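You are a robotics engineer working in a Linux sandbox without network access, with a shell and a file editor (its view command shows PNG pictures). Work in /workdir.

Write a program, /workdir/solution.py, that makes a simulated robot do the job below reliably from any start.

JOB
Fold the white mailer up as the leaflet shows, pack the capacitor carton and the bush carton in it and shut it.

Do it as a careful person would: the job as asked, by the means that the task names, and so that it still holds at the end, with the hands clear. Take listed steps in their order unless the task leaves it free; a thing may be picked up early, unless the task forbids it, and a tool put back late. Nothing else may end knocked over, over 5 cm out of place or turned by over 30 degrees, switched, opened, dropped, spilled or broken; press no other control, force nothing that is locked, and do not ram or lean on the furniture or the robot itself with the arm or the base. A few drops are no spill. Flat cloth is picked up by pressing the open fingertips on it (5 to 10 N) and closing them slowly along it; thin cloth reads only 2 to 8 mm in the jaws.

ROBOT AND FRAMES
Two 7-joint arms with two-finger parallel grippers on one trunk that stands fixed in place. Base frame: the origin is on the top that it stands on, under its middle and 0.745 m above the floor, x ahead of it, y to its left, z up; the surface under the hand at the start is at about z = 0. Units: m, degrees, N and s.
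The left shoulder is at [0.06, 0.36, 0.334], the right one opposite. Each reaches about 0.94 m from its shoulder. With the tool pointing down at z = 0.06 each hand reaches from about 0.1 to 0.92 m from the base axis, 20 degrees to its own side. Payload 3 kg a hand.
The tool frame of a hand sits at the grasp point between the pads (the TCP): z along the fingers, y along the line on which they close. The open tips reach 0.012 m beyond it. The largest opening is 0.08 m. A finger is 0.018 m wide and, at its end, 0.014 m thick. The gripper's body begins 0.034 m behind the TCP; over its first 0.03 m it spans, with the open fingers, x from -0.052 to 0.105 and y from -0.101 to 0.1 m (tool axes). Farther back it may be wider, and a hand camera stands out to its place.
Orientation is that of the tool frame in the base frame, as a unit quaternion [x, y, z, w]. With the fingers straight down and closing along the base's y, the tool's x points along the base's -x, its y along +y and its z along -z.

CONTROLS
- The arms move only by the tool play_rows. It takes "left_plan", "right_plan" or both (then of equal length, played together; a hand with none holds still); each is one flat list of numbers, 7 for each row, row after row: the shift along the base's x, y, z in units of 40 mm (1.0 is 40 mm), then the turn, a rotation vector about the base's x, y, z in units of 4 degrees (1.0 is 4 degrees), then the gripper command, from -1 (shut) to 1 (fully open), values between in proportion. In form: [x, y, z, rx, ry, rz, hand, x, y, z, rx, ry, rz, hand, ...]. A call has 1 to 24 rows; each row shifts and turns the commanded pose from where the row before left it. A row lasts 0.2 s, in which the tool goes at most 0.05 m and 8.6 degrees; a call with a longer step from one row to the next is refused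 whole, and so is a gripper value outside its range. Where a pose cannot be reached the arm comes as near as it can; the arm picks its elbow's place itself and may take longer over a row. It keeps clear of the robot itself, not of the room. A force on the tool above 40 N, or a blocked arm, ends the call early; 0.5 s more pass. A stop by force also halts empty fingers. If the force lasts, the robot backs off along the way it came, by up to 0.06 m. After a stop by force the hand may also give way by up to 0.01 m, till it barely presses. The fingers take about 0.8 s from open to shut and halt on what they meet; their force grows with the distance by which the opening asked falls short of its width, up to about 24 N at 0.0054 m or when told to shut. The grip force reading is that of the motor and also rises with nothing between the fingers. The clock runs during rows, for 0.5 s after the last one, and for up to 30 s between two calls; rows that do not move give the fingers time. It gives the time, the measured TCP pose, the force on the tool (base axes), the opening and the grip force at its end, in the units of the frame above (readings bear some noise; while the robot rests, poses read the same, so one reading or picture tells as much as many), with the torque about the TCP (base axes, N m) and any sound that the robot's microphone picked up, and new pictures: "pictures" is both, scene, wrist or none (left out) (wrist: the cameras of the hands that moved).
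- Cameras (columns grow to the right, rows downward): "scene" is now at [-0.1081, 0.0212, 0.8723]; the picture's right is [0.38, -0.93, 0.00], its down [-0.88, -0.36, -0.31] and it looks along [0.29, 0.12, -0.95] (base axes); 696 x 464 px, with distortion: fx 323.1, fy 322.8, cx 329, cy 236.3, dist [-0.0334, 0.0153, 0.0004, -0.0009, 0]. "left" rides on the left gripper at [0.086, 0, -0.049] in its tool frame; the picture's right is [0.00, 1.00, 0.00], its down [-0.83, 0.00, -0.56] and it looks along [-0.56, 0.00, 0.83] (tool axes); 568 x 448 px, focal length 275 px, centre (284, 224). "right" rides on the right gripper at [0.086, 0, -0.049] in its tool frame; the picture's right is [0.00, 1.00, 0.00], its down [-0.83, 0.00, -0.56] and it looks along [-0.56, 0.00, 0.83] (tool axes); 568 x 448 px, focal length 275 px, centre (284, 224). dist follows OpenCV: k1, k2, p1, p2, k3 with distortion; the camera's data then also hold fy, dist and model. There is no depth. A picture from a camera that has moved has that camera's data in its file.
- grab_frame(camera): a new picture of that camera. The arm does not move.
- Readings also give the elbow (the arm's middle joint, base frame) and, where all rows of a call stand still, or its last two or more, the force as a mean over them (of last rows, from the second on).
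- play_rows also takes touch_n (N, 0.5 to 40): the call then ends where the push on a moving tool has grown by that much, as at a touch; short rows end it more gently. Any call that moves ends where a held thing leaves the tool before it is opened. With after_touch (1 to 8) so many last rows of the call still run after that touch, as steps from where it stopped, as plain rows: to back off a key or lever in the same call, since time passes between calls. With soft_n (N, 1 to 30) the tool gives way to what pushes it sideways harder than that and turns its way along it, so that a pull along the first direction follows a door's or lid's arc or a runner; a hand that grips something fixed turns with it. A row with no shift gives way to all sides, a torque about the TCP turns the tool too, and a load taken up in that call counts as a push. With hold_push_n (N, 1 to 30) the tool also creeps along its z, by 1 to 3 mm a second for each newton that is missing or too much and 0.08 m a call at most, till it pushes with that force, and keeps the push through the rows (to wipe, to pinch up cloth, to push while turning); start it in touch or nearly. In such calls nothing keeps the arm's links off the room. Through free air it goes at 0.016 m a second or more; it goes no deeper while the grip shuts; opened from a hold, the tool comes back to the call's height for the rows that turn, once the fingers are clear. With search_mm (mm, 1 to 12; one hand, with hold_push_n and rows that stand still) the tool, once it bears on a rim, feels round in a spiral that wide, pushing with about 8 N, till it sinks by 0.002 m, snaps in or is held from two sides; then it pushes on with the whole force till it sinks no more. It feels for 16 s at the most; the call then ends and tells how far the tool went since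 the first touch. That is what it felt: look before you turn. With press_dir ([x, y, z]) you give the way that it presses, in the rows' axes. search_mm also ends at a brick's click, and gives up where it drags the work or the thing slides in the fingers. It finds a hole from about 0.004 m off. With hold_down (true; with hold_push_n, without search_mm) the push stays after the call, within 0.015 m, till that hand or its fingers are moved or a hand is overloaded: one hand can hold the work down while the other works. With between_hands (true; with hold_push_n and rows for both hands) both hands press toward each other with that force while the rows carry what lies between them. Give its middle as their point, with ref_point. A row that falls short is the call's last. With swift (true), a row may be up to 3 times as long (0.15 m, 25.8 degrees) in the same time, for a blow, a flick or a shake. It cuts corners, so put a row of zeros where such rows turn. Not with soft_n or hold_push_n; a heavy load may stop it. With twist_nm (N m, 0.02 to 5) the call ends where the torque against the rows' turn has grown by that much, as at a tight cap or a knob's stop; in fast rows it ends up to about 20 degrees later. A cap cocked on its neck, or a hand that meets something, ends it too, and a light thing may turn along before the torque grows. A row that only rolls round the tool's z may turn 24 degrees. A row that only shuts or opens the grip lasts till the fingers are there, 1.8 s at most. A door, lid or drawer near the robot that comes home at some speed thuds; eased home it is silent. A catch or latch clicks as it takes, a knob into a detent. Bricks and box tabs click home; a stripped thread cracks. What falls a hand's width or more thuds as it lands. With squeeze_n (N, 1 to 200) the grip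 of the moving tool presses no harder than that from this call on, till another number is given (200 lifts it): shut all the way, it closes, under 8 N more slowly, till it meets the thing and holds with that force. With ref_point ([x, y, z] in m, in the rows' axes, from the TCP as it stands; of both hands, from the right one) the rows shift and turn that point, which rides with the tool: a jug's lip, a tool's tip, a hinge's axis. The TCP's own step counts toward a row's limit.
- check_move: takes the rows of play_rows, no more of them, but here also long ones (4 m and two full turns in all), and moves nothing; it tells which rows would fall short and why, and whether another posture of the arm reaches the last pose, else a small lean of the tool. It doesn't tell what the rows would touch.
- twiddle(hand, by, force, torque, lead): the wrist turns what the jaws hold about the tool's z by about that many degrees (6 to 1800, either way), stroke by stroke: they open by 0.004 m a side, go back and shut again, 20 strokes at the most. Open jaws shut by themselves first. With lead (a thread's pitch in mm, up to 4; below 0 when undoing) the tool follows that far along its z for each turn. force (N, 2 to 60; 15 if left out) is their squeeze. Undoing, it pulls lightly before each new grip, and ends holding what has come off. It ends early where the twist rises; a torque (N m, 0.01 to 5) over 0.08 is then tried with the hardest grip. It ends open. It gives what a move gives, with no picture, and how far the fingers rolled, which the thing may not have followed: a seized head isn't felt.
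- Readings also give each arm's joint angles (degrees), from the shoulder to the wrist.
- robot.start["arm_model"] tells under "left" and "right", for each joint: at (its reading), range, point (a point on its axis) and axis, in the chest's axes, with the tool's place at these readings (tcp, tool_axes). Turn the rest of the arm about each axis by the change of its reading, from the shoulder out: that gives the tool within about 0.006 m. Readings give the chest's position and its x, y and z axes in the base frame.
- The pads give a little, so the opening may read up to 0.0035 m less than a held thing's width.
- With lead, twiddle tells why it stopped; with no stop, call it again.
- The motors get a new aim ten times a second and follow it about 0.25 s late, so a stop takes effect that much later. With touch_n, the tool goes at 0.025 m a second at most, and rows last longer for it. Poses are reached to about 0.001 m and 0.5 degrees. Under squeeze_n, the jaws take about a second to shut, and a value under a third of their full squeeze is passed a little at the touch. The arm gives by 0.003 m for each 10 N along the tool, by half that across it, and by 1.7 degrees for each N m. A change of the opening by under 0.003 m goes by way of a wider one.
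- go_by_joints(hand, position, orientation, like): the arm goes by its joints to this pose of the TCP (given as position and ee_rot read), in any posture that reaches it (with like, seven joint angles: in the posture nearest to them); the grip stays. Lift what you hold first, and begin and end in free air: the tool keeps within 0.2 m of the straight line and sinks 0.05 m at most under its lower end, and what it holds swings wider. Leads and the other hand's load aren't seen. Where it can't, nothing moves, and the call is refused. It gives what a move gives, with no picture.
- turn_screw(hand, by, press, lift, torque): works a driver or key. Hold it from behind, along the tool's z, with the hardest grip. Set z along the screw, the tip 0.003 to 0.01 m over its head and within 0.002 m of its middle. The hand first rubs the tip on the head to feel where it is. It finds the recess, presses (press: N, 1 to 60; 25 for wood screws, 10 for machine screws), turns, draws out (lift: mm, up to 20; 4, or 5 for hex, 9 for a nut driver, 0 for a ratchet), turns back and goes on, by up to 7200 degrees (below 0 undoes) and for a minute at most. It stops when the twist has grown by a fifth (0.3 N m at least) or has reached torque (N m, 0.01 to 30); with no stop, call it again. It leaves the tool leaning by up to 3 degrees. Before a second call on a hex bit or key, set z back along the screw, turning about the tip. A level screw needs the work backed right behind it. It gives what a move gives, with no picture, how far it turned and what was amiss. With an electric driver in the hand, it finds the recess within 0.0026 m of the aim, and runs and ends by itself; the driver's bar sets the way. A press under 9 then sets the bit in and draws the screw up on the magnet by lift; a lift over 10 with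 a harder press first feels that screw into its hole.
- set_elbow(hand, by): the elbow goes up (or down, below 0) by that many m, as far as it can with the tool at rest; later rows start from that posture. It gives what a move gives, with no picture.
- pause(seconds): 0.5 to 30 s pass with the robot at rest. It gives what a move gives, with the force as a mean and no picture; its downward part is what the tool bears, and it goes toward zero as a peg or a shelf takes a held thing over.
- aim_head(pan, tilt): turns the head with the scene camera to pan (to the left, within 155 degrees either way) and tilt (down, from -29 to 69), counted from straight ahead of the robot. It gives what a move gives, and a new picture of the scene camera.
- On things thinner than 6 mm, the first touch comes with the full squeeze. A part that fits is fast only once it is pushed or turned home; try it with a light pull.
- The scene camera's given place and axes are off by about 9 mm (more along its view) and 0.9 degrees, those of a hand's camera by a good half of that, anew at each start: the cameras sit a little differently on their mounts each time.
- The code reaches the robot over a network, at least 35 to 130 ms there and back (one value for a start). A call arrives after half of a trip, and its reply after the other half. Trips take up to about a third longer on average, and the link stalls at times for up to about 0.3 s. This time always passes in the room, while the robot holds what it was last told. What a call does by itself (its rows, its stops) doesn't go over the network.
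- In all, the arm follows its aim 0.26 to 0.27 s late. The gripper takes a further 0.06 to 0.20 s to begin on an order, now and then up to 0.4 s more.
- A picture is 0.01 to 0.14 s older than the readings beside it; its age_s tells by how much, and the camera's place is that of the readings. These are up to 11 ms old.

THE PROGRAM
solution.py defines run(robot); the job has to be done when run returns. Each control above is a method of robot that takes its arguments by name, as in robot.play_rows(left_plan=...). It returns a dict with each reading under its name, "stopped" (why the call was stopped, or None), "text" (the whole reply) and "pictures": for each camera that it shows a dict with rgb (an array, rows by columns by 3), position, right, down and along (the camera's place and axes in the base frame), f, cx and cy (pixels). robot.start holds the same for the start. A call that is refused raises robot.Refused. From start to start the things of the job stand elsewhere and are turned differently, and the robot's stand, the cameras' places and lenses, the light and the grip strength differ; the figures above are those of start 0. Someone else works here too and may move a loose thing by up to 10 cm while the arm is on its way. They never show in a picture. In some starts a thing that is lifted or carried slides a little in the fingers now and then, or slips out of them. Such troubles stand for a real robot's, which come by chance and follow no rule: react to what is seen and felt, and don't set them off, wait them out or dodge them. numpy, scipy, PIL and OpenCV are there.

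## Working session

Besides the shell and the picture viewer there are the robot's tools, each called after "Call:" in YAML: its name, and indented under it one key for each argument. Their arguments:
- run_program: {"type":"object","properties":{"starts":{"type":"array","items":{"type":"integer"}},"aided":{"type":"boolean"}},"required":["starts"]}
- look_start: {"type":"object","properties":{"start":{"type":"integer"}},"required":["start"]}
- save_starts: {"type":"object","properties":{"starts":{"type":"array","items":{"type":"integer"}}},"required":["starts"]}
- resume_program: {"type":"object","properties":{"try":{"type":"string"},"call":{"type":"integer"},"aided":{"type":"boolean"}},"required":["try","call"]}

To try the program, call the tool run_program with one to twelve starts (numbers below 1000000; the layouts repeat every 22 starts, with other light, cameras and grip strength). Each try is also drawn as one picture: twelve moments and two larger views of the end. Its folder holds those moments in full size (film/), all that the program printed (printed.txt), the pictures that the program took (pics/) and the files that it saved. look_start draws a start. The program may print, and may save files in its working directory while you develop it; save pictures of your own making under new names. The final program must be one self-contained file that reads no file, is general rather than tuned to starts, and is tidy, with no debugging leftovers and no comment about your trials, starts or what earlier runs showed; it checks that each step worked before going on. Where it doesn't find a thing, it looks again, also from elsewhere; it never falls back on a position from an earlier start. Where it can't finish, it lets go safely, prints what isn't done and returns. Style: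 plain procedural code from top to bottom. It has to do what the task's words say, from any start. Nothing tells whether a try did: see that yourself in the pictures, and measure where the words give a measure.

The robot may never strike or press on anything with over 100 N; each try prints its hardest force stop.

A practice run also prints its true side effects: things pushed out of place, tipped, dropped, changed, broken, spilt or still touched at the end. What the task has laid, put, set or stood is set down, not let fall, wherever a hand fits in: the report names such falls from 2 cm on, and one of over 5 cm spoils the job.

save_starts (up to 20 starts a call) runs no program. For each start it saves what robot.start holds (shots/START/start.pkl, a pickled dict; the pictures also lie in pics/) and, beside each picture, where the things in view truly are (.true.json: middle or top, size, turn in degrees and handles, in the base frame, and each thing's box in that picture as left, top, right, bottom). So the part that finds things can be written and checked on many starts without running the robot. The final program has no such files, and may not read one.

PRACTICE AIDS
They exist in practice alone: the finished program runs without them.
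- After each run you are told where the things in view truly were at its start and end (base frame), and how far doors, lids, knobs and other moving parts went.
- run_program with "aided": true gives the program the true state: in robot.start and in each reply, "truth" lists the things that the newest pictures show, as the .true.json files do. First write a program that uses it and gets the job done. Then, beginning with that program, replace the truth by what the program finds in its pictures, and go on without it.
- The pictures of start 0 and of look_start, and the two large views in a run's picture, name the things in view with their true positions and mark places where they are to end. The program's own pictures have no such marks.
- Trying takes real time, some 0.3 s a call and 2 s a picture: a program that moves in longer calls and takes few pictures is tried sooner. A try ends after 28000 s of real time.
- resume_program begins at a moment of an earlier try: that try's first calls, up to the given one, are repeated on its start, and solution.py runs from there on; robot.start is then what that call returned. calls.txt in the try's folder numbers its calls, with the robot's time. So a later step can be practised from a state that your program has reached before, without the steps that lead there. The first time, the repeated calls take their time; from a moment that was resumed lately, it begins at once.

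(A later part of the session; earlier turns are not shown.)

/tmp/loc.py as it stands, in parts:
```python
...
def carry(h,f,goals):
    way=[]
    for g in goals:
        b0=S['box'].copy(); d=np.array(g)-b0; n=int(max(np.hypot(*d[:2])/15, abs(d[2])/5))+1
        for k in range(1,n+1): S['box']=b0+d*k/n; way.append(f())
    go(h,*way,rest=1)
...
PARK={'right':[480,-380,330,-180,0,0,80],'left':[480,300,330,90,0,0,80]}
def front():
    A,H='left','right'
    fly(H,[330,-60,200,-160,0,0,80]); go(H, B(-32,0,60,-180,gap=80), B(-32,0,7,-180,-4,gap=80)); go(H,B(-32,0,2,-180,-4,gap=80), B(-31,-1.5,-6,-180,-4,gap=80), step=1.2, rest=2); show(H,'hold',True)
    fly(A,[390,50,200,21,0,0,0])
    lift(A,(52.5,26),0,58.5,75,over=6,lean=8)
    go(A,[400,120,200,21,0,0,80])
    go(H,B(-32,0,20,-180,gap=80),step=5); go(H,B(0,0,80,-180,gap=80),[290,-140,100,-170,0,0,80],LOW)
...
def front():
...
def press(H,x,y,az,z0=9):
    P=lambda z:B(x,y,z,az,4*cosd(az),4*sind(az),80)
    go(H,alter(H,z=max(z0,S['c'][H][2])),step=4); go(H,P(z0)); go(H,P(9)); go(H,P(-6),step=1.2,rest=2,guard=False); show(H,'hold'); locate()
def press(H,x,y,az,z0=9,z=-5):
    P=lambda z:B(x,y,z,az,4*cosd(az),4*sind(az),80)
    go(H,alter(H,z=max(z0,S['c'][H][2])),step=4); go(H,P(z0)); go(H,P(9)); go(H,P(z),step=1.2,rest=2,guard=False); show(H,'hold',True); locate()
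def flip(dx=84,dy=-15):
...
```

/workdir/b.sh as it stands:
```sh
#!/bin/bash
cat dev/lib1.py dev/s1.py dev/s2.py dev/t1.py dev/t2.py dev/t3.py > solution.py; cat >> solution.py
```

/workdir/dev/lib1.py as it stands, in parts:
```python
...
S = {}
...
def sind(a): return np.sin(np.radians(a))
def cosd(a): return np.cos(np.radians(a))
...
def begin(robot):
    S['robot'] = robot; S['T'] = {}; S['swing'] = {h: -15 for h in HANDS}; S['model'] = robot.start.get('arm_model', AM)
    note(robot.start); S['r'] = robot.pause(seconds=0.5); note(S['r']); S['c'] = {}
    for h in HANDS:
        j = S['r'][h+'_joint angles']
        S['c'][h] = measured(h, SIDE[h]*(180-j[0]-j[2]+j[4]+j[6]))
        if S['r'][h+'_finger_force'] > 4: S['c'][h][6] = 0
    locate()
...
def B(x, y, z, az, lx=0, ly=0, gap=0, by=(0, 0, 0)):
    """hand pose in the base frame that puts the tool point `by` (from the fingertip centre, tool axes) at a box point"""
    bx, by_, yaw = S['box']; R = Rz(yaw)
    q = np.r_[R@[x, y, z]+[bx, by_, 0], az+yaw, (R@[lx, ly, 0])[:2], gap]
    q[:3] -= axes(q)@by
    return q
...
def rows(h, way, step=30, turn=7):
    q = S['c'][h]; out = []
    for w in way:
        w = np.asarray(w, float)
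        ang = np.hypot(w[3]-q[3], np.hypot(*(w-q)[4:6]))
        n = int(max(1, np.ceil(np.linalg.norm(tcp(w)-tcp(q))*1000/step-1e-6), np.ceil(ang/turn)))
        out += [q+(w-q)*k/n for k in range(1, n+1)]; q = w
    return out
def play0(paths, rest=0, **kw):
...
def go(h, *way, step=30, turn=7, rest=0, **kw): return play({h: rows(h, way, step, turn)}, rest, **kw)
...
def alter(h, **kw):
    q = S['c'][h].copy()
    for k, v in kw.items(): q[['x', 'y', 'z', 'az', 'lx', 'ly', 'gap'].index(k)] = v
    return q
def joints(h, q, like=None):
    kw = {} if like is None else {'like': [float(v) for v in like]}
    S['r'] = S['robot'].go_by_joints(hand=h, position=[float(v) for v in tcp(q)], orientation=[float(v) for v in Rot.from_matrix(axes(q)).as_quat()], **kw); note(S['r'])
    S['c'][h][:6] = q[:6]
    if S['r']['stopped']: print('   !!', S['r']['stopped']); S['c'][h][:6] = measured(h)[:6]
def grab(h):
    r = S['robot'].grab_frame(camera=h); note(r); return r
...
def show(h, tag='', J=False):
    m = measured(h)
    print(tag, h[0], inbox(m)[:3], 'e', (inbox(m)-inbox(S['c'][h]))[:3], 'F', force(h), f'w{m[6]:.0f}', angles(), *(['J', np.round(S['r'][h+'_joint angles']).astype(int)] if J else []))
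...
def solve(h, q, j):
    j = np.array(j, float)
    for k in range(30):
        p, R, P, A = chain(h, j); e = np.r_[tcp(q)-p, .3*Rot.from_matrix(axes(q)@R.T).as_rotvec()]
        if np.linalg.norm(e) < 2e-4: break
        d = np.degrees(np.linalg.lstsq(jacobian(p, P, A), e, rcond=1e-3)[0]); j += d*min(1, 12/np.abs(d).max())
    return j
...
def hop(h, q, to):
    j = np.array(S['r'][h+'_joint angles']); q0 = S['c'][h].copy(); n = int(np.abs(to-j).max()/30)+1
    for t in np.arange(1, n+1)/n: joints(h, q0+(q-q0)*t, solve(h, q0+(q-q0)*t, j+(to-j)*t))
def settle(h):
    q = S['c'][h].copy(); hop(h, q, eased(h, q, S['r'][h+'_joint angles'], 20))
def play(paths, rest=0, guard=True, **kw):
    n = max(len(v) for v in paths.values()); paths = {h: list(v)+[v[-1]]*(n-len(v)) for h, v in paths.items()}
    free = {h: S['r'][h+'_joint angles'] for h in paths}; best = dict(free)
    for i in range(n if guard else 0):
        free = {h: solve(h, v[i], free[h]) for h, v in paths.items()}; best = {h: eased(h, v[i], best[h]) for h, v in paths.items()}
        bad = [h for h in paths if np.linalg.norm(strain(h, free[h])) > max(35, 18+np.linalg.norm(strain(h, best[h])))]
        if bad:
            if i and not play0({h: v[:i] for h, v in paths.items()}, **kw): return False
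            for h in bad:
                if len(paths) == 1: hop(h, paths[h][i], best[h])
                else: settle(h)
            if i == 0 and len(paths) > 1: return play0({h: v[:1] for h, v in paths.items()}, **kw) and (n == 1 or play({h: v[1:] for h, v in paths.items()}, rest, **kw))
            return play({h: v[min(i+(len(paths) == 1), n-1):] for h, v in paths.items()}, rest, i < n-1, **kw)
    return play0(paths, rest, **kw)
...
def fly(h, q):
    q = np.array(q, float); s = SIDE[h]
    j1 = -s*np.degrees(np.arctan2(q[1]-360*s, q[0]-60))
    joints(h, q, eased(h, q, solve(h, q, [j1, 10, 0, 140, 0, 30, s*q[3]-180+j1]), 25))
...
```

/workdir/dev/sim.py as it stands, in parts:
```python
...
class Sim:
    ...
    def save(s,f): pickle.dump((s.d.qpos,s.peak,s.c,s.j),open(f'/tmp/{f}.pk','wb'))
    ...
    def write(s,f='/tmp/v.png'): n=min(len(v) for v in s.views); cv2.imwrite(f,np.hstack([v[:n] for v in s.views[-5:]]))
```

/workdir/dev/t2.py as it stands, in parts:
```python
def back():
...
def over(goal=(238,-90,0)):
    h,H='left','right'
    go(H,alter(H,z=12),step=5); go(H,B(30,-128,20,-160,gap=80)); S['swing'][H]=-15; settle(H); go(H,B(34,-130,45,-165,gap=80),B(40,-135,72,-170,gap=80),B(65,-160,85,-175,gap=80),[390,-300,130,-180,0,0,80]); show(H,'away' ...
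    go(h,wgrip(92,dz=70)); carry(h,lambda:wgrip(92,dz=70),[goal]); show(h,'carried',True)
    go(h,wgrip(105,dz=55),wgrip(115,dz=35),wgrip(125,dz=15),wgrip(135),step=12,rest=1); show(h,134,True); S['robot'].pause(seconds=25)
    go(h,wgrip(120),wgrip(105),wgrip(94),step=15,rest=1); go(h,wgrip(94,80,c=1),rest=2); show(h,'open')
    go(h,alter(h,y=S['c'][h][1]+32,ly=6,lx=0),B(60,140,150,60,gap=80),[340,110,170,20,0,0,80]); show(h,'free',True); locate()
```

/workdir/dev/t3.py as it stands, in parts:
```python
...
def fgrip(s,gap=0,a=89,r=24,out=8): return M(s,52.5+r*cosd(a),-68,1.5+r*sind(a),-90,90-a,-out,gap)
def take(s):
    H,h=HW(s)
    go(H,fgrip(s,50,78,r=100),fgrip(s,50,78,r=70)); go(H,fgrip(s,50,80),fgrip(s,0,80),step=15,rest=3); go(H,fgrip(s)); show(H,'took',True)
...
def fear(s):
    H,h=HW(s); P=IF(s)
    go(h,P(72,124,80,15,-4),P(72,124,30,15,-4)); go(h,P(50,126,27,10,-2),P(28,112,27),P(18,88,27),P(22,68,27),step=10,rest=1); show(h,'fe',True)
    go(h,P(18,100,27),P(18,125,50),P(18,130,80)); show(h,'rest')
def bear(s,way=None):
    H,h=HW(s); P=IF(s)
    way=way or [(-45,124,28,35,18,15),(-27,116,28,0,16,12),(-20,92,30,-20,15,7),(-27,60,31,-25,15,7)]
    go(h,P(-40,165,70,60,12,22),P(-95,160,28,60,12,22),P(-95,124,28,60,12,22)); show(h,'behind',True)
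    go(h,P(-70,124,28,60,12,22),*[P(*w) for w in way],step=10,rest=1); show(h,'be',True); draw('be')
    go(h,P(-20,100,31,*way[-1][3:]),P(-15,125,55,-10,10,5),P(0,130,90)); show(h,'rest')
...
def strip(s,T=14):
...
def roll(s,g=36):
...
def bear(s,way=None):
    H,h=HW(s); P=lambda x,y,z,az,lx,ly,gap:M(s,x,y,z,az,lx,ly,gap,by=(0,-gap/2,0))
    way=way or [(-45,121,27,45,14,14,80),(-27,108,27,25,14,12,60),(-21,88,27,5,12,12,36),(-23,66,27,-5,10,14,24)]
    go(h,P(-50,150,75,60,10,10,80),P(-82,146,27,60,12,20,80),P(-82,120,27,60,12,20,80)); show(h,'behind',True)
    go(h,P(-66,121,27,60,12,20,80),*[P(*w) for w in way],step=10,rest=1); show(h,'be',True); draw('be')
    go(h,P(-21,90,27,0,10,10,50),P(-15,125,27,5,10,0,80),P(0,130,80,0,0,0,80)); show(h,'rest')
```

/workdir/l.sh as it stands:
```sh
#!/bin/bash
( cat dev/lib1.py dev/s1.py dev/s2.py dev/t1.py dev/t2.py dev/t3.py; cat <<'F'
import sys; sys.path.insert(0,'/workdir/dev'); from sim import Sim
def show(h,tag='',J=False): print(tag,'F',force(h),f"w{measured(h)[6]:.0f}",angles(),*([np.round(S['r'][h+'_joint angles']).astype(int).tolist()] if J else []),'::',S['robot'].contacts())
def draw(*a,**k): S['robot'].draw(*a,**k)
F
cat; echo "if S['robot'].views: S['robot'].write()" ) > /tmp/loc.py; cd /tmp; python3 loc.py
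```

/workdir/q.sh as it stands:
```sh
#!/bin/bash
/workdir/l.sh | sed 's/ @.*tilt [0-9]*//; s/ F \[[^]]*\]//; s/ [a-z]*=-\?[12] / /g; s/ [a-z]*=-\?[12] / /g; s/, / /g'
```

View /workdir/start0/pics/000_scene.png

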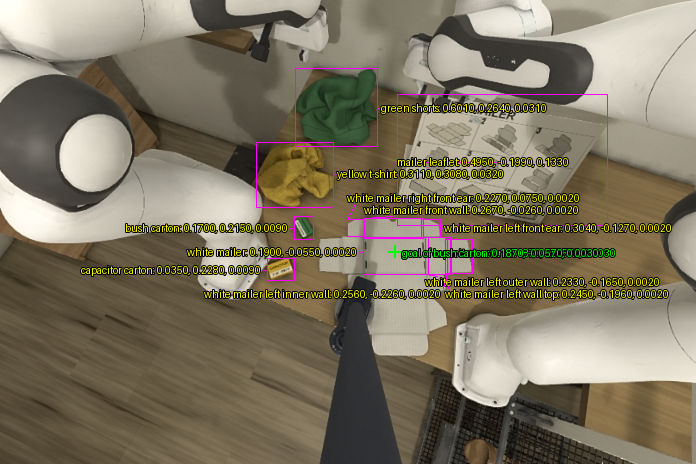

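```bash
cd /workdir; python3 - <<'E'
import re
p='dev/lib1.py'; s=open(p).read()
s=s.replace("def play(paths, rest=0, guard=True, **kw):\n","def play(paths, rest=0, guard=None, **kw):\n    guard = S.get('guard', False) if guard is None else guard\n")
s=s.replace("    for t in np.arange(1, n+1)/n: joints(h, q0+(q-q0)*t, solve(h, q0+(q-q0)*t, j+(to-j)*t))\n","    try:\n        for t in np.arange(1, n+1)/n: joints(h, q0+(q-q0)*t, solve(h, q0+(q-q0)*t, j+(to-j)*t))\n    except S['robot'].Refused as e: print('   hop refused', str(e)[:100]); play0({h: rows(h, [q])})\n")
open(p,'w').write(s)
E
./q.sh <<'E'
begin(Sim((192,-112,0)))
fly('right',PARK['right']); fly('left',[350,50,220,100,0,0,41]); front(); flip(); back(); over(); S['robot'].save('over'); fly('right',[360,-150,150,-100,0,0,80]); take(1); carry('right',lambda:fgrip(1),[(255,-70,0)]); bear(1); fear(1); strip(1); roll(1)
E
cat runs/072_start0/calls.txt | tail -8
```

```text
hold w80 |+ |- [60 21 21 163 61 -4 19] ::  !~r:1 !gap16L.blockR.body
push w-0 |+ |- [63 31 -2 131 -2 22 -116] :: L.tip+/table:1.4 !gap-55L.bulgeR.wrist
70 w-0 F=71 |+ |- :: L.tip+/table:0.6 !gap-58L.bulgeR.wrist
rest w-0 F=34 |+ |- ::  !gap-30L.bulgeR.wrist
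90 w-0 F=83 |+ |- ::  !gap-55L.bulgeR.wrist
105 w-0 F=102 |+ |- ::  !gap-9L.bulgeR.wrist
120 w-0 F=117 |+ |- ::  !gap4L.bulgeR.wrist
130 w-0 F=127 |+ |- ::  !gap17L.blockR.block
rest w-0 F=72 |+ |- ::  !gap-20L.bulgeR.wrist
hold w80 F=72 |+ |- [56 22 32 164 69 -8 17] :: R.tip+/back:5.0 R.tip-/back:5.0 !gap-0L.bulgeR.wrist
push w-0 F=94 |+ |- [60 29 6 134 -13 21 -103] :: L.body/front:29.2 L.fin-/front:0.9 R.tip+/back:5.0 R.tip-/back:5.0 !gap-40L.bulgeR.wrist
47 w-0 F=71 |+ |- :: L.body/front:26.7 R.tip+/back:5.3 R.tip-/back:6.1 !gap-51L.bulgeR.wrist
eased w-0 F=54 |+ |- :: R.tip+/back:5.0 R.tip-/back:5.0 !gap-42L.bulgeR.wrist
rocked w80 F=58 |+ |- [60 18 8 164 55 -3 13] :: R.tip+/back:5.0 R.tip-/back:5.0 !gap-42L.bulgeR.wrist
shoved w80 F=59 |+ |- [64 20 -9 157 44 5 12] ::  !gap18L.bodyR.bulge
pre w80 F=59 |+ |- [20 14 20 171 47 -6 -28] :: 
swivel w80 F=59 |+ |- [32 15 -20 169 -61 -6 53] ::  !Rj4:174 !~r:4 !R-SHORT:4
hold w80 F=59 |+ |- [58 29 -42 166 -59 -22 57] :: 
down w80 F=59 |+ |- [78 22 5 165 8 -26 -93] :: 
32 w80 F=59 |+ |- [87 11 -1 166 25 -17 -93] :: 
40 w80 F=59 |+ |- [157 22 -69 156 48 18 -68] ::  !Lelbowback:45
92 w80 F=59 |+ |- [131 8 -69 153 70 22 -93] ::  !Lelbowback:45
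grip w-0 F=59 |+ |- :: 
away w80 F=59 |+ |- [-2 -14 14 168 8 26 5] ::  !~r:2 !Rj4:174
carried w-0 F=59 |+ |- [84 -25 -19 173 9 14 -32] ::  !Lj4:173
134 w-0 F=59 |+ |- [102 33 -60 139 73 82 -94] :: 
open w80 F=59 |+ |- ::  !Lj5:105 !Lelbowback:202 !L-SHORT:88
free w80 F=59 |+ |- [142 89 -100 152 81 94 -171] ::  !L-SHORT:108 !Lj5:101 !Lelbowback:221
took w3 F=89 |+ |- [55 15 -12 158 74 10 -120] :: R.fin-/front:3.9
behind w80 F=89 |+ |- [157 79 -73 160 121 87 -126] ::  !Rj5:80 !Lj5:122 !Lelbowback:202 !gap12L.bulgeR.bulge
be w24 F=89 |+ |- [155 93 -77 150 118 95 -180] ::  !Lj5:121 !Lelbowback:194 !gap-35L.bulgeR.bulge
rest w80 F=89 |+ |- ::  !Lj5:113 !Lelbowback:200 !gap-24L.bulgeR.bulge
fe w80 F=89 |+ fe=139 |- [155 98 -76 150 107 90 -176] :: L.fin+/+frontear:3.0 L.tip+/+frontear:0.8 !Lj5:109 !Lelbowback:196 !gap-15L.bulgeR.bulge
rest w80 F=89 |+ fe=79 |- :: L.fin+/+frontear:2.4 !Lj5:108 !Lelbowback:201 !gap-13L.bulgeR.bulge
rolled w3 F=83 |+ fe=79 |- t=3 [53 4 -8 163 96 17 -140] ::  !Lj5:95 !Lelbowback:199 !gap18L.bulgeR.bulge !Rj5:96
by w80 F=83 B=1 |+ fe=79 |- w=1 [157 96 -83 163 107 95 -185] ::  !Lj5:107 !Lelbowback:198
35 w80 F=83 B=1 |+ fe=79 o=17 t=6 i=5 |- w=1 ::  !Lj5:106 !Lelbowback:197
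60 w80 F=89 |+ fe=86 o=53 t=6 i=6 |- w=1 [154 99 -87 151 97 96 -176] ::  !Lj5:97 !Lelbowback:192 !Rj5:96 !gap-4L.bulgeR.bulge
86 w36 F=89 |+ fe=89 o=79 t=7 i=6 |- w=1 [152 99 -90 146 95 97 -174] ::  !Lj5:96 !Lelbowback:184 !gap-25L.wristR.bulge
rest w36 F=89 |+ fe=85 o=41 |- w=1 ::  !Lj5:102 !Lelbowback:195 !gap-25L.wristR.bulge
90 w36 F=89 |+ fe=89 o=85 t=5 i=4 |- w=1 ::  !Lj5:106 !Lelbowback:211 !gap-16L.bodyR.bulge
a w36 F=89 |+ fe=90 o=90 t=32 i=9 |- w=1 ::  !Lj5:97 !Lelbowback:211 !gap-17L.bodyR.bulge
b w36 F=89 |+ fe=90 o=90 t=86 i=9 |- w=1 [160 99 -82 148 102 93 -169] ::  !Lj5:102 !Lelbowback:207 !gap-26L.wristR.bulge
c w36 F=89 |+ fe=90 o=89 t=111 i=17 |- w=1 ::  !Lj5:104 !Lelbowback:204 !gap-28L.wristR.bulge
d w36 F=89 |+ fe=90 o=89 t=111 i=37 |- w=1 ::  !Lj5:107 !Lelbowback:203 !gap-28L.wristR.bulge
pinch w8 F=89 |+ fe=90 o=89 t=91 i=89 |- w=1 :: +inner/floor:2.2 !Lj5:107 !Lelbowback:207 !gap-28L.wristR.bulge
45 111.4 s play_rows
46 113.5 s play_rows
47 116.3 s go_by_joints
48 117.0 s play_rows
49 117.9 s play_rows
50 118.6 s play_rows
51 122.0 s play_rows
52 126.1 s play_rows
```

```bash
cd /workdir; for r in 056 072 069 071; do echo "## $r"; grep -a ' J ' runs/${r}_start0/printed.txt | sed 's/ e \[[^]]*\]//; s/ F \[[^]]*\]//; s/|+.*@/@/; s/  */ /g' | cut -c1-170; done; ls runs/072_start0 runs/056_start0
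```

```text
## 056
slot l [-0.3 87.1 6. ] w31 @[190. -56. 2.] 21 tilt 0 J [ 59 27 12 137 -5 52 7]
placed l [ 0.2 87.9 5.7] w31 @[ 192. -112. 2.] 0 tilt 0 J [ 62 32 12 126 -18 58 -2]
hold r [-37.7 27.5 3. ] w80 @[ 193. -113. 2.] 0 tilt 0 J [ 56 17 19 169 25 -5 49]
push l [120.4 28.9 1.4] w0 @[ 193. -113. 2.] 0 tilt 0 J [ 22 39 34 127 -49 32 -85]
shoved r [42.5 -0.3 5.1] w80 F=67 @[ 296. -111. 2.] 0 tilt 0 J [ 47 20 -2 157 15 3 30]
hold r [ 28.1 -126.6 3.2] w80 F=67 @[ 296. -111. 2.] 0 tilt 0 J [ 26 18 0 172 0 -14 5]
down l [-164.1 90. 9.9] w80 F=67 @[ 296. -111. 2.] 0 tilt 0 J [ 72 20 0 154 -43 4 -5]
50 l [-95.4 103.5 113.2] w80 F=67 @[ 296. -111. 2.] 0 tilt 0 J [ 71 -2 -3 159 -43 19 9]
75 l [-43.7 111. 128.6] w80 F=67 @[ 296. -111. 2.] 0 tilt 0 J [ 71 -3 -10 159 -9 17 -21]
90 l [-13.3 109.4 123.8] w80 F=67 @[ 296. -111. 2.] 0 tilt 0 J [ 72 1 -14 153 28 24 -58]
100 l [ 7. 108.8 116.9] w80 F=67 @[ 296. -111. 2.] 0 tilt 0 J [ 68 5 -15 148 40 33 -72]
## 072
hold r [-67.5 19. 3.2] w80 F=76 @[ 194. -112. 2.] 0 tilt 0 J [ 56 17 24 171 27 -7 52]
push l [62.1 20.3 2.1] w0 F=102 @[ 194. -112. 2.] 0 tilt 0 J [ 16 43 45 129 -59 38 -72]
rocked r [42.4 -0.3 5.3] w80 F=76 B=12 lid=-1 @[ 216. -115. 3.] 2 tilt 1 J [ 54 16 6 168 22 -4 38]
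shoved r [19.5 -1.7 6.1] w80 F=75 B=13 lid=-1 @[ 291. -108. 3.] 0 tilt 2 J [ 51 19 -2 160 18 2 32]
pre r [ 9.7 -128.6 13.7] w80 F=75 B=13 lid=-1 @[ 291. -108. 8.] 0 tilt 7 J [ 20 13 14 174 24 -7 -10]
swivel r [ 10.4 -125.5 14. ] w80 F=75 B=13 lid=-1 @[ 291. -108. 8.] 0 tilt 7 J [ 34 15 -21 170 -55 -7 50]
hold r [ 28.7 -124.5 3.3] w80 F=75 B=13 lid=-1 @[ 291. -108. 2.] 0 tilt 0 J [ 53 24 -38 167 -56 -18 53]
ABORT at [121. -13.1 39.4 20.4 -8.5 20.1 79.7] l [-170. 94.9 39.4] w80 F=75 B=13 lid=-1 @[ 291. -108. 2.] 0 tilt 0 J [ -83 -18 164 143 -163 2 86]
## 069
pre r [ 11.2 -124.9 24.2] w80 F=75 B=16 @[ 293. -108. 13.] -1 tilt 13 J [ 25 10 11 173 29 -3 -13]
swivel r [ 10.8 -126.6 21.9] w80 F=75 B=16 @[ 292. -105. 12.] 1 tilt 12 J [ 26 12 -12 171 -51 -3 45]
hold r [ 28.4 -125. 3.3] w80 F=75 B=16 @[ 294. -105. 2.] 1 tilt 0 J [ 52 24 -37 168 -53 -18 50]
down l [-169.2 93. 30.2] w80 F=75 B=16 @[ 294. -105. 2.] 1 tilt 0 J [ 69 25 20 165 27 -33 -99]
32 l [-148.2 89. 76. ] w80 F=75 B=27 lid=2 @[ 294. -105. 5.] 1 tilt 2 J [ 71 12 18 167 34 -22 -100]
40 l [-121.8 90.3 84.2] w80 F=75 B=34 lid=5 @[ 294. -105. 5.] 1 tilt 2 J [114 5 -40 160 -15 12 -22]
55 l [-93.4 94.8 106.2] w80 F=75 B=48 lid=8 @[ 294. -105. 4.] 1 tilt 2 J [112 0 -44 161 -20 13 -16]
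75 l [-47.5 100.3 123. ] w80 F=75 B=69 lid=8 @[ 294. -105. 3.] 1 tilt 1 J [108 -3 -47 161 -14 12 -20]
90 l [-15.4 100.9 120.1] w80 F=75 B=84 lid=8 @[ 294. -105. 2.] 1 tilt 1 J [113 1 -53 155 33 18 -61]
100 l [ 6.5 101.1 113. ] w80 F=75 lid=7 @[ 294. -105. 2.] 1 tilt 0 J [111 8 -54 150 52 28 -78]
## 071
down l [-170.2 93. 29.6] w80 F=75 B=16 @[ 294. -105. 2.] 1 tilt 0 J [ 73 24 16 165 25 -32 -96]
32 l [-148.3 89.1 75.5] w80 F=75 B=27 lid=2 @[ 294. -105. 4.] 1 tilt 2 J [ 75 12 14 167 32 -22 -98]
40 l [-122.3 89.7 84.8] w80 F=75 B=36 lid=5 @[ 294. -105. 3.] 1 tilt 1 J [111 5 -38 160 -18 12 -20]
95 l [ -3.1 104.9 115.1] w80 lid=7 @[ 294. -105. 2.] 1 tilt 0 J [121 5 -60 154 67 19 -91]
unswivel r [ 24.5 -130.1 25.1] w80 F=75 lid=6 @[ 300. -105. 2.] 1 tilt 0 J [ 24 10 -1 172 -7 -2 9]
away r [ 51.4 -227.4 111. ] w80 B=88 lid=6 @[ 300. -105. 2.] 0 tilt 0 J [ 42 -21 -49 174 -39 26 31]
carried l [-40.8 105.3 186.7] w3 B=52 lid=2 @[221. -60. 36.] 0 tilt 41 J [ 60 -29 11 174 44 23 -58]
134 l [ 29.4 105.9 85.3] w3 F=74 B=132 lid=4 @[233. -60. 2.] 1 tilt 0 J [ 52 14 -12 146 56 61 -88]
ABORT at [251.3 131.8 163.2 50.8 -4.4 9.3 69.2] l [ 21.3 191.8 163.2] w69 lid=1 @[231. -60. 2.] 0 tilt 0 J [ 131 -25 -68 154 135 -33 -209]
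runs/056_start0:
calls.txt
film
film.png
pics
printed.txt
solution.py
texts.txt

runs/072_start0:
calls.txt
film
film.png
printed.txt
solution.py
texts.txt
```

```bash
cd /workdir; sed -i "s/S\['swing'\] = {h: -15 for h in HANDS}/S['swing'] = {h: 0 for h in HANDS}/" dev/lib1.py
./q.sh <<'E' | cut -c1-150
begin(Sim((192,-112,0)))
fly('right',PARK['right']); fly('left',[350,50,220,100,0,0,41]); 
H='right'
fly(H,[330,-90,170,-180,0,0,80]); show(H,'a',True)
P=lambda z,x=-38:B(x,28,z,-180,4,gap=80)
go(H,[250,-100,90,-180,0,0,80]); show(H,'b',True); go(H,P(40)); show(H,'c',True); go(H,P(7)); show(H,'d',True)
E
grep -a -n "right_joint angles" runs/056_start0/texts.txt | head -12; sed -n '/^def fly/,/^def can/p' runs/056_start0/solution.py; cat dev/kin.py
```

```text
a w80 |+ |- [45 -13 0 159 0 34 45] ::  !~r:1
b w80 |+ |- [49 -6 5 170 2 16 53] :: L.block/R.body:43.8 !gap-6L.blockR.body
c w80 |+ |- [60 5 16 171 28 5 48] :: 
d w80 |+ |- [56 16 20 169 33 -3 43] :: 
16:right_joint angles: [-2.6, -22.5, 0.0, 140.7, 0.2, 61.8, -2.9]
38:right_joint angles: [-2.6, -22.5, 0.0, 140.7, 0.2, 61.8, -2.9]
60:right_joint angles: [-2.6, -22.5, -0.1, 140.7, 0.2, 61.8, -2.9]
84:right_joint angles: [-2.6, -22.5, -0.1, 140.7, 0.2, 61.8, -2.9]
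108:right_joint angles: [-2.6, -22.5, -0.1, 140.7, 0.2, 61.8, -2.9]
132:right_joint angles: [-2.6, -22.5, -0.1, 140.7, 0.2, 61.8, -2.9]
154:right_joint angles: [-2.6, -22.5, -0.1, 140.7, 0.2, 61.8, -2.9]
176:right_joint angles: [-2.6, -22.5, -0.1, 140.7, 0.3, 61.8, -2.9]
198:right_joint angles: [-2.6, -22.5, -0.1, 140.7, 0.3, 61.8, -2.9]
220:right_joint angles: [54.9, 15.5, 19.2, 169.2, 25.0, -3.0, 48.5]
244:right_joint angles: [55.7, 16.9, 18.7, 169.1, 25.2, -4.6, 48.6]
266:right_joint angles: [55.8, 16.9, 18.6, 169.1, 25.3, -4.6, 48.6]
def fly(h, q):
    q = np.array(q, float); s = SIDE[h]
    j1 = -s*np.degrees(np.arctan2(q[1]-360*s, q[0]-60))
    joints(h, q, [j1, 10, 0, 140, 0, 30, s*q[3]-180+j1])
def slot(s, f, z, gap): return B(0, 81*s, z, 90*f, ly=-35*f, gap=gap, by=(-9,0,0))
def place(goals, s=1, f=1):
    h='left'; locate()
    go(h, slot(s,f,120,41)); go(h, slot(s,f,7,41), step=20); go(h, slot(s,f,-0.5,41), step=1.5, rest=1); go(h, slot(s,f,-0.5,0), rest=3, squeeze_n=200); show(h,'slot',True)
    way=[]
    for g in goals:
        b0=S['box'].copy(); d=np.array(g)-b0; n=int(max(np.hypot(*d[:2])/12, abs(d[2])/4))+1
        for k in range(1,n+1): S['box']=b0+d*k/n; way.append(slot(s,f,0.3,0))
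    go(h,*way,rest=2); show(h,'placed',True)
    go(h, slot(s,f,0.3,41), rest=1); go(h, slot(s,f,8,41), step=3); go(h, slot(s,f,60,41)); locate()
def lift(h, hinge, out, L, top, over=4, step=5, z0=-0.3, az=None, stops=(), lean=0, leave=True, side=-4):
    e=np.array([cosd(out),sind(out)]); az=out if az is None else az; s=np.sign(cosd(az-out))
    def P(a,r,z=z0): return B(*(np.array(hinge)+r*cosd(a)*e),z+0.98+r*sind(a),az,*(lean*a/top*e+side*np.array([-e[1],e[0]])),gap=0,by=(-9*s,0,0))
    go(h,P(0,L+4,70)); go(h,P(0,L+4,6)); go(h,P(0,L+4,0.2),step=1.2,rest=1); go(h,P(0,L,0.2),P(0,L-over),step=1.2,rest=1); show(h,'push',True)
    a=0
    for b in (*stops,top):
        go(h,*[P(l,L-over) for l in np.linspace(a,b,int(np.ceil((b-a)/step))+1)[1:]]); show(h,b); a=b
    if leave: go(h,P(top,L+15),step=5,rest=1); show(h,'rest')
def wall(a,gap,y=26,r=18,az=90): return B(52.5+r*cosd(a),y,1.5+r*sind(a),az,lx=90-a,gap=gap)
def carry(h,f,goals):
    way=[]
    for g in goals:
        b0=S['box'].copy(); d=np.array(g)-b0; n=int(max(np.hypot(*d[:2])/15, abs(d[2])/5))+1
        for k in range(1,n+1): S['box']=b0+d*k/n; way.append(f())
    go(h,*way,rest=1)
LOW=[340,-220,100,-180,0,0,80]
PARK={'right':[480,-380,330,-180,0,0,80],'left':[480,300,330,90,0,0,80]}
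def front():
    A,H='left','right'
    fly(H,[330,-60,200,-160,0,0,80]); go(H, B(-32,0,60,-180,gap=80), B(-32,0,7,-180,-4,gap=80)); go(H,B(-32,0,2,-180,-4,gap=80), B(-31,-1.5,-6,-180,-4,gap=80), step=1.2, rest=2); show(H,'hold',True)
    fly(A,[390,50,200,21,0,0,0])
    lift(A,(52.5,26),0,58.5,75,over=6,lean=8)
    go(A,[400,120,200,21,0,0,80])
    go(H,B(-32,0,20,-180,gap=80),step=5); go(H,B(0,0,80,-180,gap=80),[290,-140,100,-170,0,0,80],LOW)
def front2():
    A,H='left','right'
    locate()
    fly(A,B(90,26,130,90,gap=80)); go(A,B(70,26,60,90,gap=80),B(70,26,11,90,gap=80))
    go(A,B(64,26,13,90,gap=30),wall(90,0,r=18),step=2.5,rest=2); show(A,'grip')
    go(A,*[wall(b,0,r=20) for b in (100,110,122)],rest=1); show(A,120,True)
    go(A,*[wall(b,0,r=20) for b in (115,105)]); show(A,'back')
    carry(A,lambda:wall(105,0,r=21),[(240,-125,0),(285,-140,0)]); show(A,'carry',True)
    go(A,wall(102,80,r=21),rest=2); go(A,wall(102,80,r=110)); locate(); show(A,'free')
def hold(h,x,y,az,gap=80,z=-5,lx=0,ly=0,by=(0,0,0)):
    P=lambda z:B(x,y,z,az,lx,ly,gap,by)
    go(h,P(110),P(8)); go(h,P(z),step=1.2,rest=2); show(h,'hold',True)
def unhold(h,z=100):
    go(h,alter(h,z=S['c'][h][2]+15),step=4); go(h,alter(h,z=z))
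def tilt(a,lam,gap=0,y=60,r=20): return B(-52.5+105*cosd(a)-r*sind(lam),y,1.5+105*sind(a)+r*cosd(lam),90,lx=-lam,gap=gap)
def front2():
    A,H='left','right'
    locate()
    fly(A,B(90,60,130,90,gap=80)); go(A,B(70,60,60,90,gap=80),B(70,60,11,90,gap=80))
    go(A,B(64,60,13,90,gap=30),tilt(0,0,r=18),step=2.5,rest=2); show(A,'grip')
    go(A,tilt(0,10,r=19)); carry(A,lambda:tilt(0,10,r=19),[(245,-70,0)]); show(A,'carry',True); locate()
    P=lambda z:B(-88,-20,z,-180,-4,gap=80)
    go(H,[260,-155,70,-180,0,0,80],[220,-150,40,-180,0,0,80],[165,-120,20,-180,0,0,80],P(8)); go(H,P(-3),step=1.2,rest=2); show(H,'hold',True)
    for a0,a1 in ((0,20),(20,45),(45,65),(65,30)):
        go(A,*[tilt(a,10-a/6.5) for a in np.linspace(a0,a1,6)[1:]],rest=1); show(A,a1); print(force(H))
    go(H,P(15),step=4); grab('scene'); raise Stop
    carry(A,lambda:tilt(30,5),[(255,-135,0)]); go(A,*[tilt(a,5) for a in (20,10,0)]); show(A,'down',True)
def front():
    A,H='left','right'
    go(A,up(S['c'][A],150)); fly(A,[400,60,220,20,0,0,0])
    P=lambda z,x=-38:B(x,28,z,-180,4,gap=80)
    fly(H,[330,-90,170,-180,0,0,80]); go(H,[250,-100,90,-180,0,0,80],P(40),P(7)); go(H,P(2),P(-6,-37),step=1.2,rest=2); show(H,'hold',True); locate()
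    go(A,B(130,28,130,0))
    lift(A,(52.5,28),0,58.5,70,over=6,lean=8)
    def Q(a,r=48,off=0): return B(52.5+r*cosd(a)+(1.5+off)*sind(a),28,1.5+r*sind(a)-(1.5+off)*cosd(a),0,np.interp(a,[50,100,130],[0,30,42]),0,0,by=(-9,0,0))
    go(A,B(125,28,60,0),B(120,28,20,0)); 
    go(A,*[Q(a,off=o) for a,o in ((45,8),(60,6),(75,5),(90,4))],step=8); show(A,90)
    for a in (105,120,130): go(A,Q(a,off=1),step=6,rest=1); show(A,a)
    S['robot'].pause(seconds=25); go(A,Q(105,off=1),Q(80,off=5),B(120,28,70,0,10),step=10); show(A,'rest')
    go(A,[400,60,220,20,0,0,0])
def shove(goal):
    H='right'
    go(H,B(-38,28,6,-180,4,gap=80),step=4); show(H,'unloaded'); go(H,B(30,0,6,-180,0,gap=80)); show(H,'near'); P=lambda:B(42.5,0,5,-180,0,gap=80); go(H,P(),step=2); show(H,'at')
    way=[]; b0=S['box'].copy(); d=np.array(goal)-b0
    for k in range(1,21): S['box']=b0+d*k/20; way.append(P())
    go(H,*way,rest=1); show(H,'shoved',True); locate()
def back1():
    h,H='left','right'
    P=lambda z:B(12,-81,z,-160,-4*cosd(20),-4*sind(20),80,by=(0,47,0))
    go(H,B(12,-60,9,-180,0,gap=80),P(9)); go(H,P(-6),step=1.2,rest=2); show(H,'hold',True); locate()
    L=140
    def P(a,r,z=0,lean=4,az=60,out=0,gap=80): return B(-52.5-r*cosd(a),110,z+r*sind(a),az,-lean*sind(az),lean*cosd(az)+out,gap,by=(0,-gap/2,0))
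    S['P']=P
    fly(h,[300,100,160,60,0,0,80]); go(h,P(0,L+6,60),P(0,L+6,7)); go(h,P(0,L+6,1.2),step=1.2,rest=1); show(h,'down',True)
def back2():
    h,H='left','right'; L=140
    def P(a,r,z=0,lean=2,az=60,out=0,gap=80): return B(-52.5-r*cosd(a),110,z+r*sind(a),az,-lean*sind(az),lean*cosd(az)+out,gap,by=(0,-gap/2,0))
    for r in (3,1.5,0.5,-0.5,-1.5,-2.5):
        go(h,P(0,L+r,0.8),step=1.2,rest=2); show(h,r)
        if force(h)[0]<-4.3: break
    for a0,a1 in ((0,4),(4,8),(8,16),(16,30)):
        go(h,*[P(a,L+r-a/8,0.8,np.interp(a,[5,30],[2,15])) for a in np.linspace(a0,a1,7)[1:]],rest=1); show(h,a1)
    f=lambda a,v:np.interp(a,[30,50,75,100],v)
    for a0,a1 in ((30,50),(50,75),(75,90),(90,100)):
        go(h,*[P(a,f(a,[L+r-4,L-14,L-18,L-18]),1,f(a,[15,15,5,-15]),f(a,[60,80,90,90]),f(a,[0,0,5,12])) for a in np.linspace(a0,a1,7)[1:]],rest=1); show(h,a1,True)
def main():
    fly('right',PARK['right']); fly('left',[350,50,220,100,0,0,41])
    place([(192,-112,0)]); front(); shove((297,-112,0)); back1(); back2()
import numpy as np, pickle
from scipy.spatial.transform import Rotation as Rot
AM = pickle.load(open('/workdir/shots/0/start.pkl','rb'))['arm_model']
CH = np.array([0,0,0.334])
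def rodr(a,t):
    K=np.array([[0,-a[2],a[1]],[a[2],0,-a[0]],[-a[1],a[0],0]]); return np.eye(3)+np.sin(t)*K+(1-np.cos(t))*K@K
MOD={h:dict(at=np.radians(m['at']),rng=np.radians(m['range']),pt=np.array(m['point'])+CH,ax=np.array(m['axis'])/np.linalg.norm(m['axis'],axis=1)[:,None],tcp=np.array(m['tcp'])+CH,R=np.array(m['tool_axes']).T) for h,m in AM.items()}
def fk(h,q):
    m=MOD[h]; R=np.eye(3); t=np.zeros(3); P=[];A=[]
    for i in range(7):
        p=R@m['pt'][i]+t; a=R@m['ax'][i]; P.append(p); A.append(a)
        Q=rodr(a,q[i]-m['at'][i]); R=Q@R; t=Q@(t-p)+p
    return R@m['tcp']+t,R@m['R'],np.array(P),np.array(A)
def ik(h,p,R,q0,w=None,it=60,pull=0.0,pref=None):
    m=MOD[h]; q=np.radians(np.array(q0,float)); w=np.ones(7) if w is None else np.array(w,float)
    for k in range(it):
        p1,R1,P,A=fk(h,q); e=np.r_[p-p1,0.3*Rot.from_matrix(R@R1.T).as_rotvec()]
        if np.linalg.norm(e)<2e-5 and (pull==0 or k>it*0.6): break
        J=np.vstack([np.cross(A,p1-P).T,0.3*A.T])*w
        Ji=J.T@np.linalg.inv(J@J.T+1e-5*np.eye(6)); d=Ji@e
        if pull and k<it*0.6: d+=(np.eye(7)-Ji@J)@(pull*(np.radians(pref)-q))
        d*=w; d*=min(1,0.3/np.abs(d).max())
        q=np.clip(q+d,m['rng'][:,0],m['rng'][:,1])
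    return np.degrees(q),np.linalg.norm(e),P
def unit(v):
    v = np.asarray(v, float); return v/np.linalg.norm(v)
def frame(z, x):
    z = unit(z); x = np.asarray(x, float); x = unit(x - z*(x@z)); return np.column_stack([x, np.cross(z, x), z])
def rot(axis, deg): return rodr(unit(axis),np.radians(deg))
```

```bash
cd /workdir; ./q.sh <<'E' | cut -c1-150 | tail -n +9 | head -24
begin(Sim((192,-112,0)))
fly('right',PARK['right']); fly('left',[350,50,220,100,0,0,41]); front(); flip(); S['robot'].save('flip'); back(); S['robot'].save('back'); over(); S['robot'].save('over')
E
```

```text
rest w-0 F=72 |+ |- ::  !gap-19L.bulgeR.wrist
hold w80 F=72 |+ |- [54 20 27 170 35 -9 45] :: R.tip+/back:5.0 R.tip-/back:5.0 !gap2L.bulgeR.wrist
push w-0 F=94 |+ |- [51 30 13 133 -23 23 -96] :: L.body/front:29.2 L.fin-/front:0.9 R.tip+/back:5.0 R.tip-/back:5.0 !gap-27L.bulgeR.wrist
47 w-0 F=71 |+ |- :: L.body/front:26.7 R.tip+/back:5.3 R.tip-/back:6.1 !gap-40L.bulgeR.wrist
eased w-0 F=54 |+ |- :: R.tip+/back:5.0 R.tip-/back:5.0 !gap-35L.bulgeR.wrist
rocked w80 F=58 |+ |- [54 17 8 168 29 -5 33] :: R.tip+/back:5.0 R.tip-/back:5.0 !gap-33L.bulgeR.wrist
shoved w80 F=59 |+ |- [54 19 -3 159 24 2 27] :: 
pre w80 F=59 |+ |- [24 13 6 174 11 -7 -1] ::  !R-SHORT:3 !Rj4:174
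swivel w80 F=59 |+ |- [32 15 -20 169 -61 -6 53] ::  !Rj4:174 !~r:3
hold w80 F=59 |+ |- [58 29 -42 166 -59 -22 57] :: 
down w80 F=59 |+ |- [78 22 5 165 8 -26 -93] :: 
32 w80 F=59 |+ |- [87 11 -1 166 25 -17 -93] :: 
40 w80 F=59 |+ |- [157 22 -69 156 48 18 -68] ::  !Lelbowback:45
92 w80 F=59 |+ |- [131 8 -69 153 70 22 -93] ::  !Lelbowback:45
grip w-0 F=59 |+ |- :: 
away w80 F=59 |+ |- [-2 -14 14 168 8 26 5] ::  !~r:2 !Rj4:174
carried w-0 F=59 |+ |- [84 -25 -19 173 9 14 -32] ::  !Lj4:173
134 w-0 F=59 |+ |- [102 33 -60 139 73 82 -94] :: 
open w80 F=59 |+ |- ::  !Lj5:105 !Lelbowback:202 !L-SHORT:88
free w80 F=59 |+ |- [142 89 -100 152 81 94 -171] ::  !L-SHORT:108 !Lj5:101 !Lelbowback:221
```

```bash
cd /workdir; ./q.sh <<'E' | cut -c1-150 
begin(Sim((292,-107,0),{'front wall':145,'back wall':35}))
fly('left',[290,80,170,20,0,0,80]); H='right'; S['swing'][H]=-60; fly(H,B(10,-126,34,-160,gap=80)); press(H,28,-124,-160); S['robot'].save('flip')
S['guard']=True
back(); S['robot'].save('back'); over(); S['robot'].save('over')
fly('right',[360,-150,150,-100,0,0,80]); take(1); carry('right',lambda:fgrip(1),[(255,-70,0)]); bear(1); fear(1); strip(1); roll(1);  S['robot'].save('roll')
E
```

```text
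hold w80 F=75 B=12 |+ |- [8 23 2 153 -119 0 109] ::  !Rj5:119
down w80 F=75 B=12 |+ |- [79 22 5 166 8 -27 -93] :: 
32 w80 F=75 B=26 lid=3 |+ w=5 |- [87 10 -1 167 25 -17 -93] :: 
40 w80 F=75 B=35 lid=7 |+ w=7 |- [146 12 -64 160 20 12 -49] ::  !~l:2
92 w80 F=76 B=88 lid=7 |+ w=5 |- [112 4 -51 154 65 18 -90] ::  !~l:2
grip w-0 F=76 B=91 |+ |- :: 
away w80 F=78 B=82 lid=10 |+ |- [-2 -14 14 168 7 26 5] :: L.block/tuckflap:10.5 !Rj5:117 !~r:2 !Rj4:174
carried w-0 F=76 B=55 |+ |- [83 -25 -17 173 11 14 -34] :: L.block/tuckflap:9.5 !Lj4:173
134 w0 F=77 B=130 lid=5 |+ w=3 |- [-28 39 64 145 13 40 -55] :: L.block/tuckflap:8.7 -backear/floor:6.3 +backear/floor:6.3 !~l:6
open w80 F=77 B=72 |+ |- :: -backear/floor:5.7 +backear/floor:5.7 !~l:2
free w80 F=77 B=71 |+ |- [-65 56 101 154 -65 64 -73] ::  !~l:2
took w3 F=89 B=69 |+ |- [7 14 23 171 -13 -8 -44] ::  !~r:5
behind w80 F=89 B=64 |+ |- [3 29 41 165 -23 -12 -58] ::  !~l:2
be w24 F=89 B=73 |+ be=120 |- [12 26 40 155 -16 0 -120] :: L.tip-/+backear:2.2 !~l:2 !gap16L.bodyR.block
rest w80 F=89 B=70 |+ be=67 |- :: L.tip-/+backear:1.1 !gap12L.bodyR.block
fe w80 F=89 B=67 |+ fe=140 be=67 |- [55 15 0 157 -1 7 -124] :: L.fin+/+frontear:3.2 L.tip+/+frontear:0.8 !gap26L.bodyR.block !~l:2
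rest w80 F=89 B=67 |+ fe=79 be=67 |- :: L.fin+/+frontear:1.8
rolled w3 F=83 B=67 |+ fe=79 be=67 |- t=3 [-40 20 54 172 -33 -10 -45] ::  !Lelbowback:13
by w80 F=82 B=67 |+ fe=79 be=67 |- t=3 [68 -2 -14 168 32 8 -157] :: 
35 w80 F=82 B=67 |+ fe=79 be=67 o=17 t=6 i=5 |- t=3 :: 
60 w80 F=89 B=65 |+ fe=87 be=70 o=53 t=7 i=6 |- [61 2 -5 158 1 20 -125] :: 
86 w36 F=89 B=64 |+ fe=89 be=85 o=79 t=7 i=6 |- [62 2 -4 154 0 24 -122] ::  !gap23L.bodyR.wrist
rest w36 F=89 B=64 |+ fe=85 be=68 o=41 |- ::  !gap23L.bodyR.wrist
90 w36 F=89 B=64 |+ fe=90 be=87 o=85 t=6 i=5 |- ::  !Lj4:174 !L-SHORT:4
a w36 F=89 B=64 |+ fe=90 be=90 o=90 t=33 i=9 |- :: 
b w36 F=89 B=64 |+ fe=90 be=90 o=90 t=75 i=21 |- [66 10 -3 155 2 14 -119] ::  !gap24L.bodyR.block
c w36 F=89 B=64 |+ fe=90 be=88 o=87 t=79 i=53 |- ::  !gap20L.bodyR.block
d w36 F=89 B=64 |+ fe=90 be=89 o=88 t=80 i=70 |- ::  !gap19L.bodyR.block
pinch w8 F=89 B=64 |+ fe=90 be=90 o=89 t=78 i=103 |- ::  !gap19L.bodyR.block
```

```bash
cd /workdir; ./b.sh <<'E'
def main():
    S['c']['right']=B(28,-124,-5,-160,4*cosd(-160),4*sind(-160),80); S['swing']['right']=-60
    S['guard']=True
    back(); over()
    fly('right',[360,-150,150,-100,0,0,80]); take(1); carry('right',lambda:fgrip(1),[(255,-70,0)]); grab('scene'); bear(1); fear(1); grab('scene'); strip(1); roll(1); grab('left'); grab('right')
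    go('left',alter('left',gap=30,y=S['c']['left'][1]),rest=2); go('left',alter('left',z=120)); show('left','end'); grab('left'); grab('right')
E
```

```text
(no output)
```

Call:
resume_program:
  try: "072_start0"
  call: 51
  aided: true

```text
start 0: the program crashed; ended at 147 s after 25 calls; force stops 0; side effects: spares mailer is still touched; spares mailer right dust is still touched; spares mailer left inner is still touched; picture: runs/075_start0/film.png
truly, at the start (base frame, m): white mailer middle [0.19, -0.055, 0.002], turned 111.0 degrees; capacitor carton middle [0.035, 0.228, 0.009], turned -47.0 degrees; white mailer inside top [0.187, -0.057, 0.003], turned 111.0 degrees; bush carton middle [0.17, 0.215, 0.009], turned -129.0 degrees; mailer leaflet middle [0.495, -0.199, 0.133], turned -80.0 degrees; yellow t-shirt middle [0.311, 0.308, 0.032], its own corners (two of the hem, then the upper outer ends) [[0.29, 0.365, 0.001], [0.337, 0.315, 0.001], [0.301, 0.202, 0.004], [0.275, 0.28, 0.001]], the middle of its top edge [0.278, 0.293, 0.059], 18% lying open; switch base leaflet middle [0.579, 0.662, 0.468], turned -90.0 degrees; green shorts middle [0.601, 0.264, 0.031], its own corners (two of the hem, then the upper outer ends) [[0.638, 0.233, 0.001], [0.675, 0.33, 0.002], [0.484, 0.33, 0.002], [0.559, 0.211, 0.002]], the middle of its top edge [0.5, 0.178, 0.001], 22% lying open; white mailer left front ear middle [0.304, -0.127, 0.002], turned to -0.0 degrees (shut 90.0, open 0.0); white mailer front wall middle [0.267, -0.026, 0.002], turned to 0.0 degrees (shut 90.0, open 0.0); white mailer right front ear middle [0.227, 0.075, 0.002], turned to -0.0 degrees (shut 90.0, open 0.0); white mailer left outer wall middle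 [0.233, -0.165, 0.002], turned to -0.0 degrees (shut 90.0, open 0.0); white mailer left wall top middle [0.245, -0.196, 0.002], turned to 0.0 degrees (shut 90.0, open 0.0); white mailer left inner wall middle [0.256, -0.226, 0.002], turned to 0.0 degrees (shut 90.0, open 0.0)
truly, at the end (base frame, m): white mailer middle [0.293, -0.109, 0.005], turned 90.0 degrees; capacitor carton middle [0.035, 0.228, 0.009], turned -47.0 degrees; white mailer inside top [0.289, -0.109, 0.007], turned 90.0 degrees; white mailer right lid wing middle [0.144, -0.012, 0.063], turned to 5.3 degrees (shut 90.0, open 0.0); white mailer left outer wall middle [0.292, -0.227, 0.002], turned to 2.5 degrees (shut 90.0, open 0.0); white mailer left front ear middle [0.352, -0.218, 0.028], turned to 0.5 degrees (shut 90.0, open 0.0); white mailer left wall top middle [0.292, -0.26, 0.002], turned to -0.3 degrees (shut 90.0, open 0.0); white mailer left inner wall middle [0.292, -0.292, 0.002], turned to 0.3 degrees (shut 90.0, open 0.0); white mailer lid middle [0.143, -0.111, 0.057], turned to 2.8 degrees (shut 90.0, open 0.0); white mailer left back ear middle [0.215, -0.217, 0.013], turned to 0.1 degrees (shut 90.0, open 0.0); white mailer tuck flap middle [0.076, -0.112, 0.094], turned to -0.0 degrees (shut 90.0, open 0.0); white mailer front wall middle [0.353, -0.111, 0.034], turned to 75.0 degrees (shut 90.0, open 0.0); white mailer back wall middle [0.214, -0.109, 0.019], turned to 26.5 degrees (shut 90.0, open 0.0); white mailer right outer wall middle [0.293, 0.009, 0.011], turned to 0.2 degrees (shut 90.0, open 0.0); white mailer right wall top middle [0.294, 0.042, 0.012], turned to 0.0 degrees (shut 90.0, open 0.0); white mailer right inner wall middle [0.294, 0.074, 0.014],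 turned to -0.0 degrees (shut 90.0, open 0.0)
truly, parts that move: white mailer left front ear turns from 90 (shut) to 0 (open) degrees: -0 at the start, -0 to 0.5 on the way, 0.5 at the end; white mailer front wall turns from 90 (shut) to 0 (open) degrees: 0 at the start, 0 to 101.6 on the way, 75 at the end; white mailer right front ear turns from 90 (shut) to 0 (open) degrees: -0 at the start, -0 to 0.6 on the way, 0.5 at the end; white mailer left outer wall turns from 90 (shut) to 0 (open) degrees: -0 at the start, -0 to 2.5 on the way, 2.5 at the end; white mailer left wall top turns from 90 (shut) to 0 (open) degrees: 0 at the start, -0.3 to 0 on the way, -0.3 at the end; white mailer left inner wall turns from 90 (shut) to 0 (open) degrees: 0 at the start, 0 to 0.5 on the way, 0.3 at the end; white mailer back wall turns from 90 (shut) to 0 (open) degrees: 0 at the start, 0 to 46.3 on the way, 26.5 at the end; white mailer right back ear turns from 90 (shut) to 0 (open) degrees: 0.2 at the start, 0.2 to 0.3 on the way, 0.2 at the end
ed one
   !! stopped (left hand): the arm was blocked (hand on something outside); the commanded pose is now the measured one
   !! stopped (left hand): the arm was blocked (hand on something outside); the commanded pose is now the measured one
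   !! stopped (left hand): the arm was blocked (hand on something outside); the commanded pose is now the measured one
   !! stopped (left hand): the arm was blocked (hand on something outside); the commanded pose is now the measured one
   !! stopped (left hand): the arm was blocked (hand on something outside); the commanded pose is now the measured one
   !! stopped (left hand): the arm was blocked (hand on something outside); the commanded pose is now the measured one
Traceback (most recent call last):
  File "solution.py", line 12, in run
    try: main()
         ~~~~^^
  File "solution.py", line 350, in main
    back(); over()
    ~~~~^^
  File "solution.py", line 284, in back
    go(h,P(34,45,14),P(36,68,8),P(40,68,8,y=105),step=10,rest=1); show(h,40,True)
    ~~^^^^^^^^^^^^^^^^^^^^^^^^^^^^^^^^^^^^^^^^^^^^^^^^^^^^^^^^^^
  File "solution.py", line 94, in go
    def go(h, *way, step=30, turn=7, rest=0, **kw): return play({h: rows(h, way, step, turn)}, rest, **kw)
                                                           ~~~~^^^^^^^^^^^^^^^^^^^^^^^^^^^^^^^^^^^^^^^^^^^
  File "solution.py", line 154, in play
    return play({h: v[min(i+(len(paths) == 1), n-1):] for h, v in paths.items()}, rest, i < n-1, **kw)
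  File "solution.py", line 154, in play
    return play({h: v[min(i+(len(paths) == 1), n-1):] for h, v in paths.items()}, rest, i < n-1, **kw)
  File "solution.py", line 154, in play
    return play({h: v[min(i+(len(paths) == 1), n-1):] for h, v in paths.items()}, rest, i < n-1, **kw)
  File "solution.py", line 155, in play
    return play0(paths, rest, **kw)
  File "solution.py", line 79, in play0
    S['r'] = S['robot'].play_rows(**plans, **kw); note(S['r'])
             ~~~~~~~~~~~~~~~~~~~~^^^^^^^^^^^^^^^
Refused: row 1 steps farther than a row can; nothing moved
```

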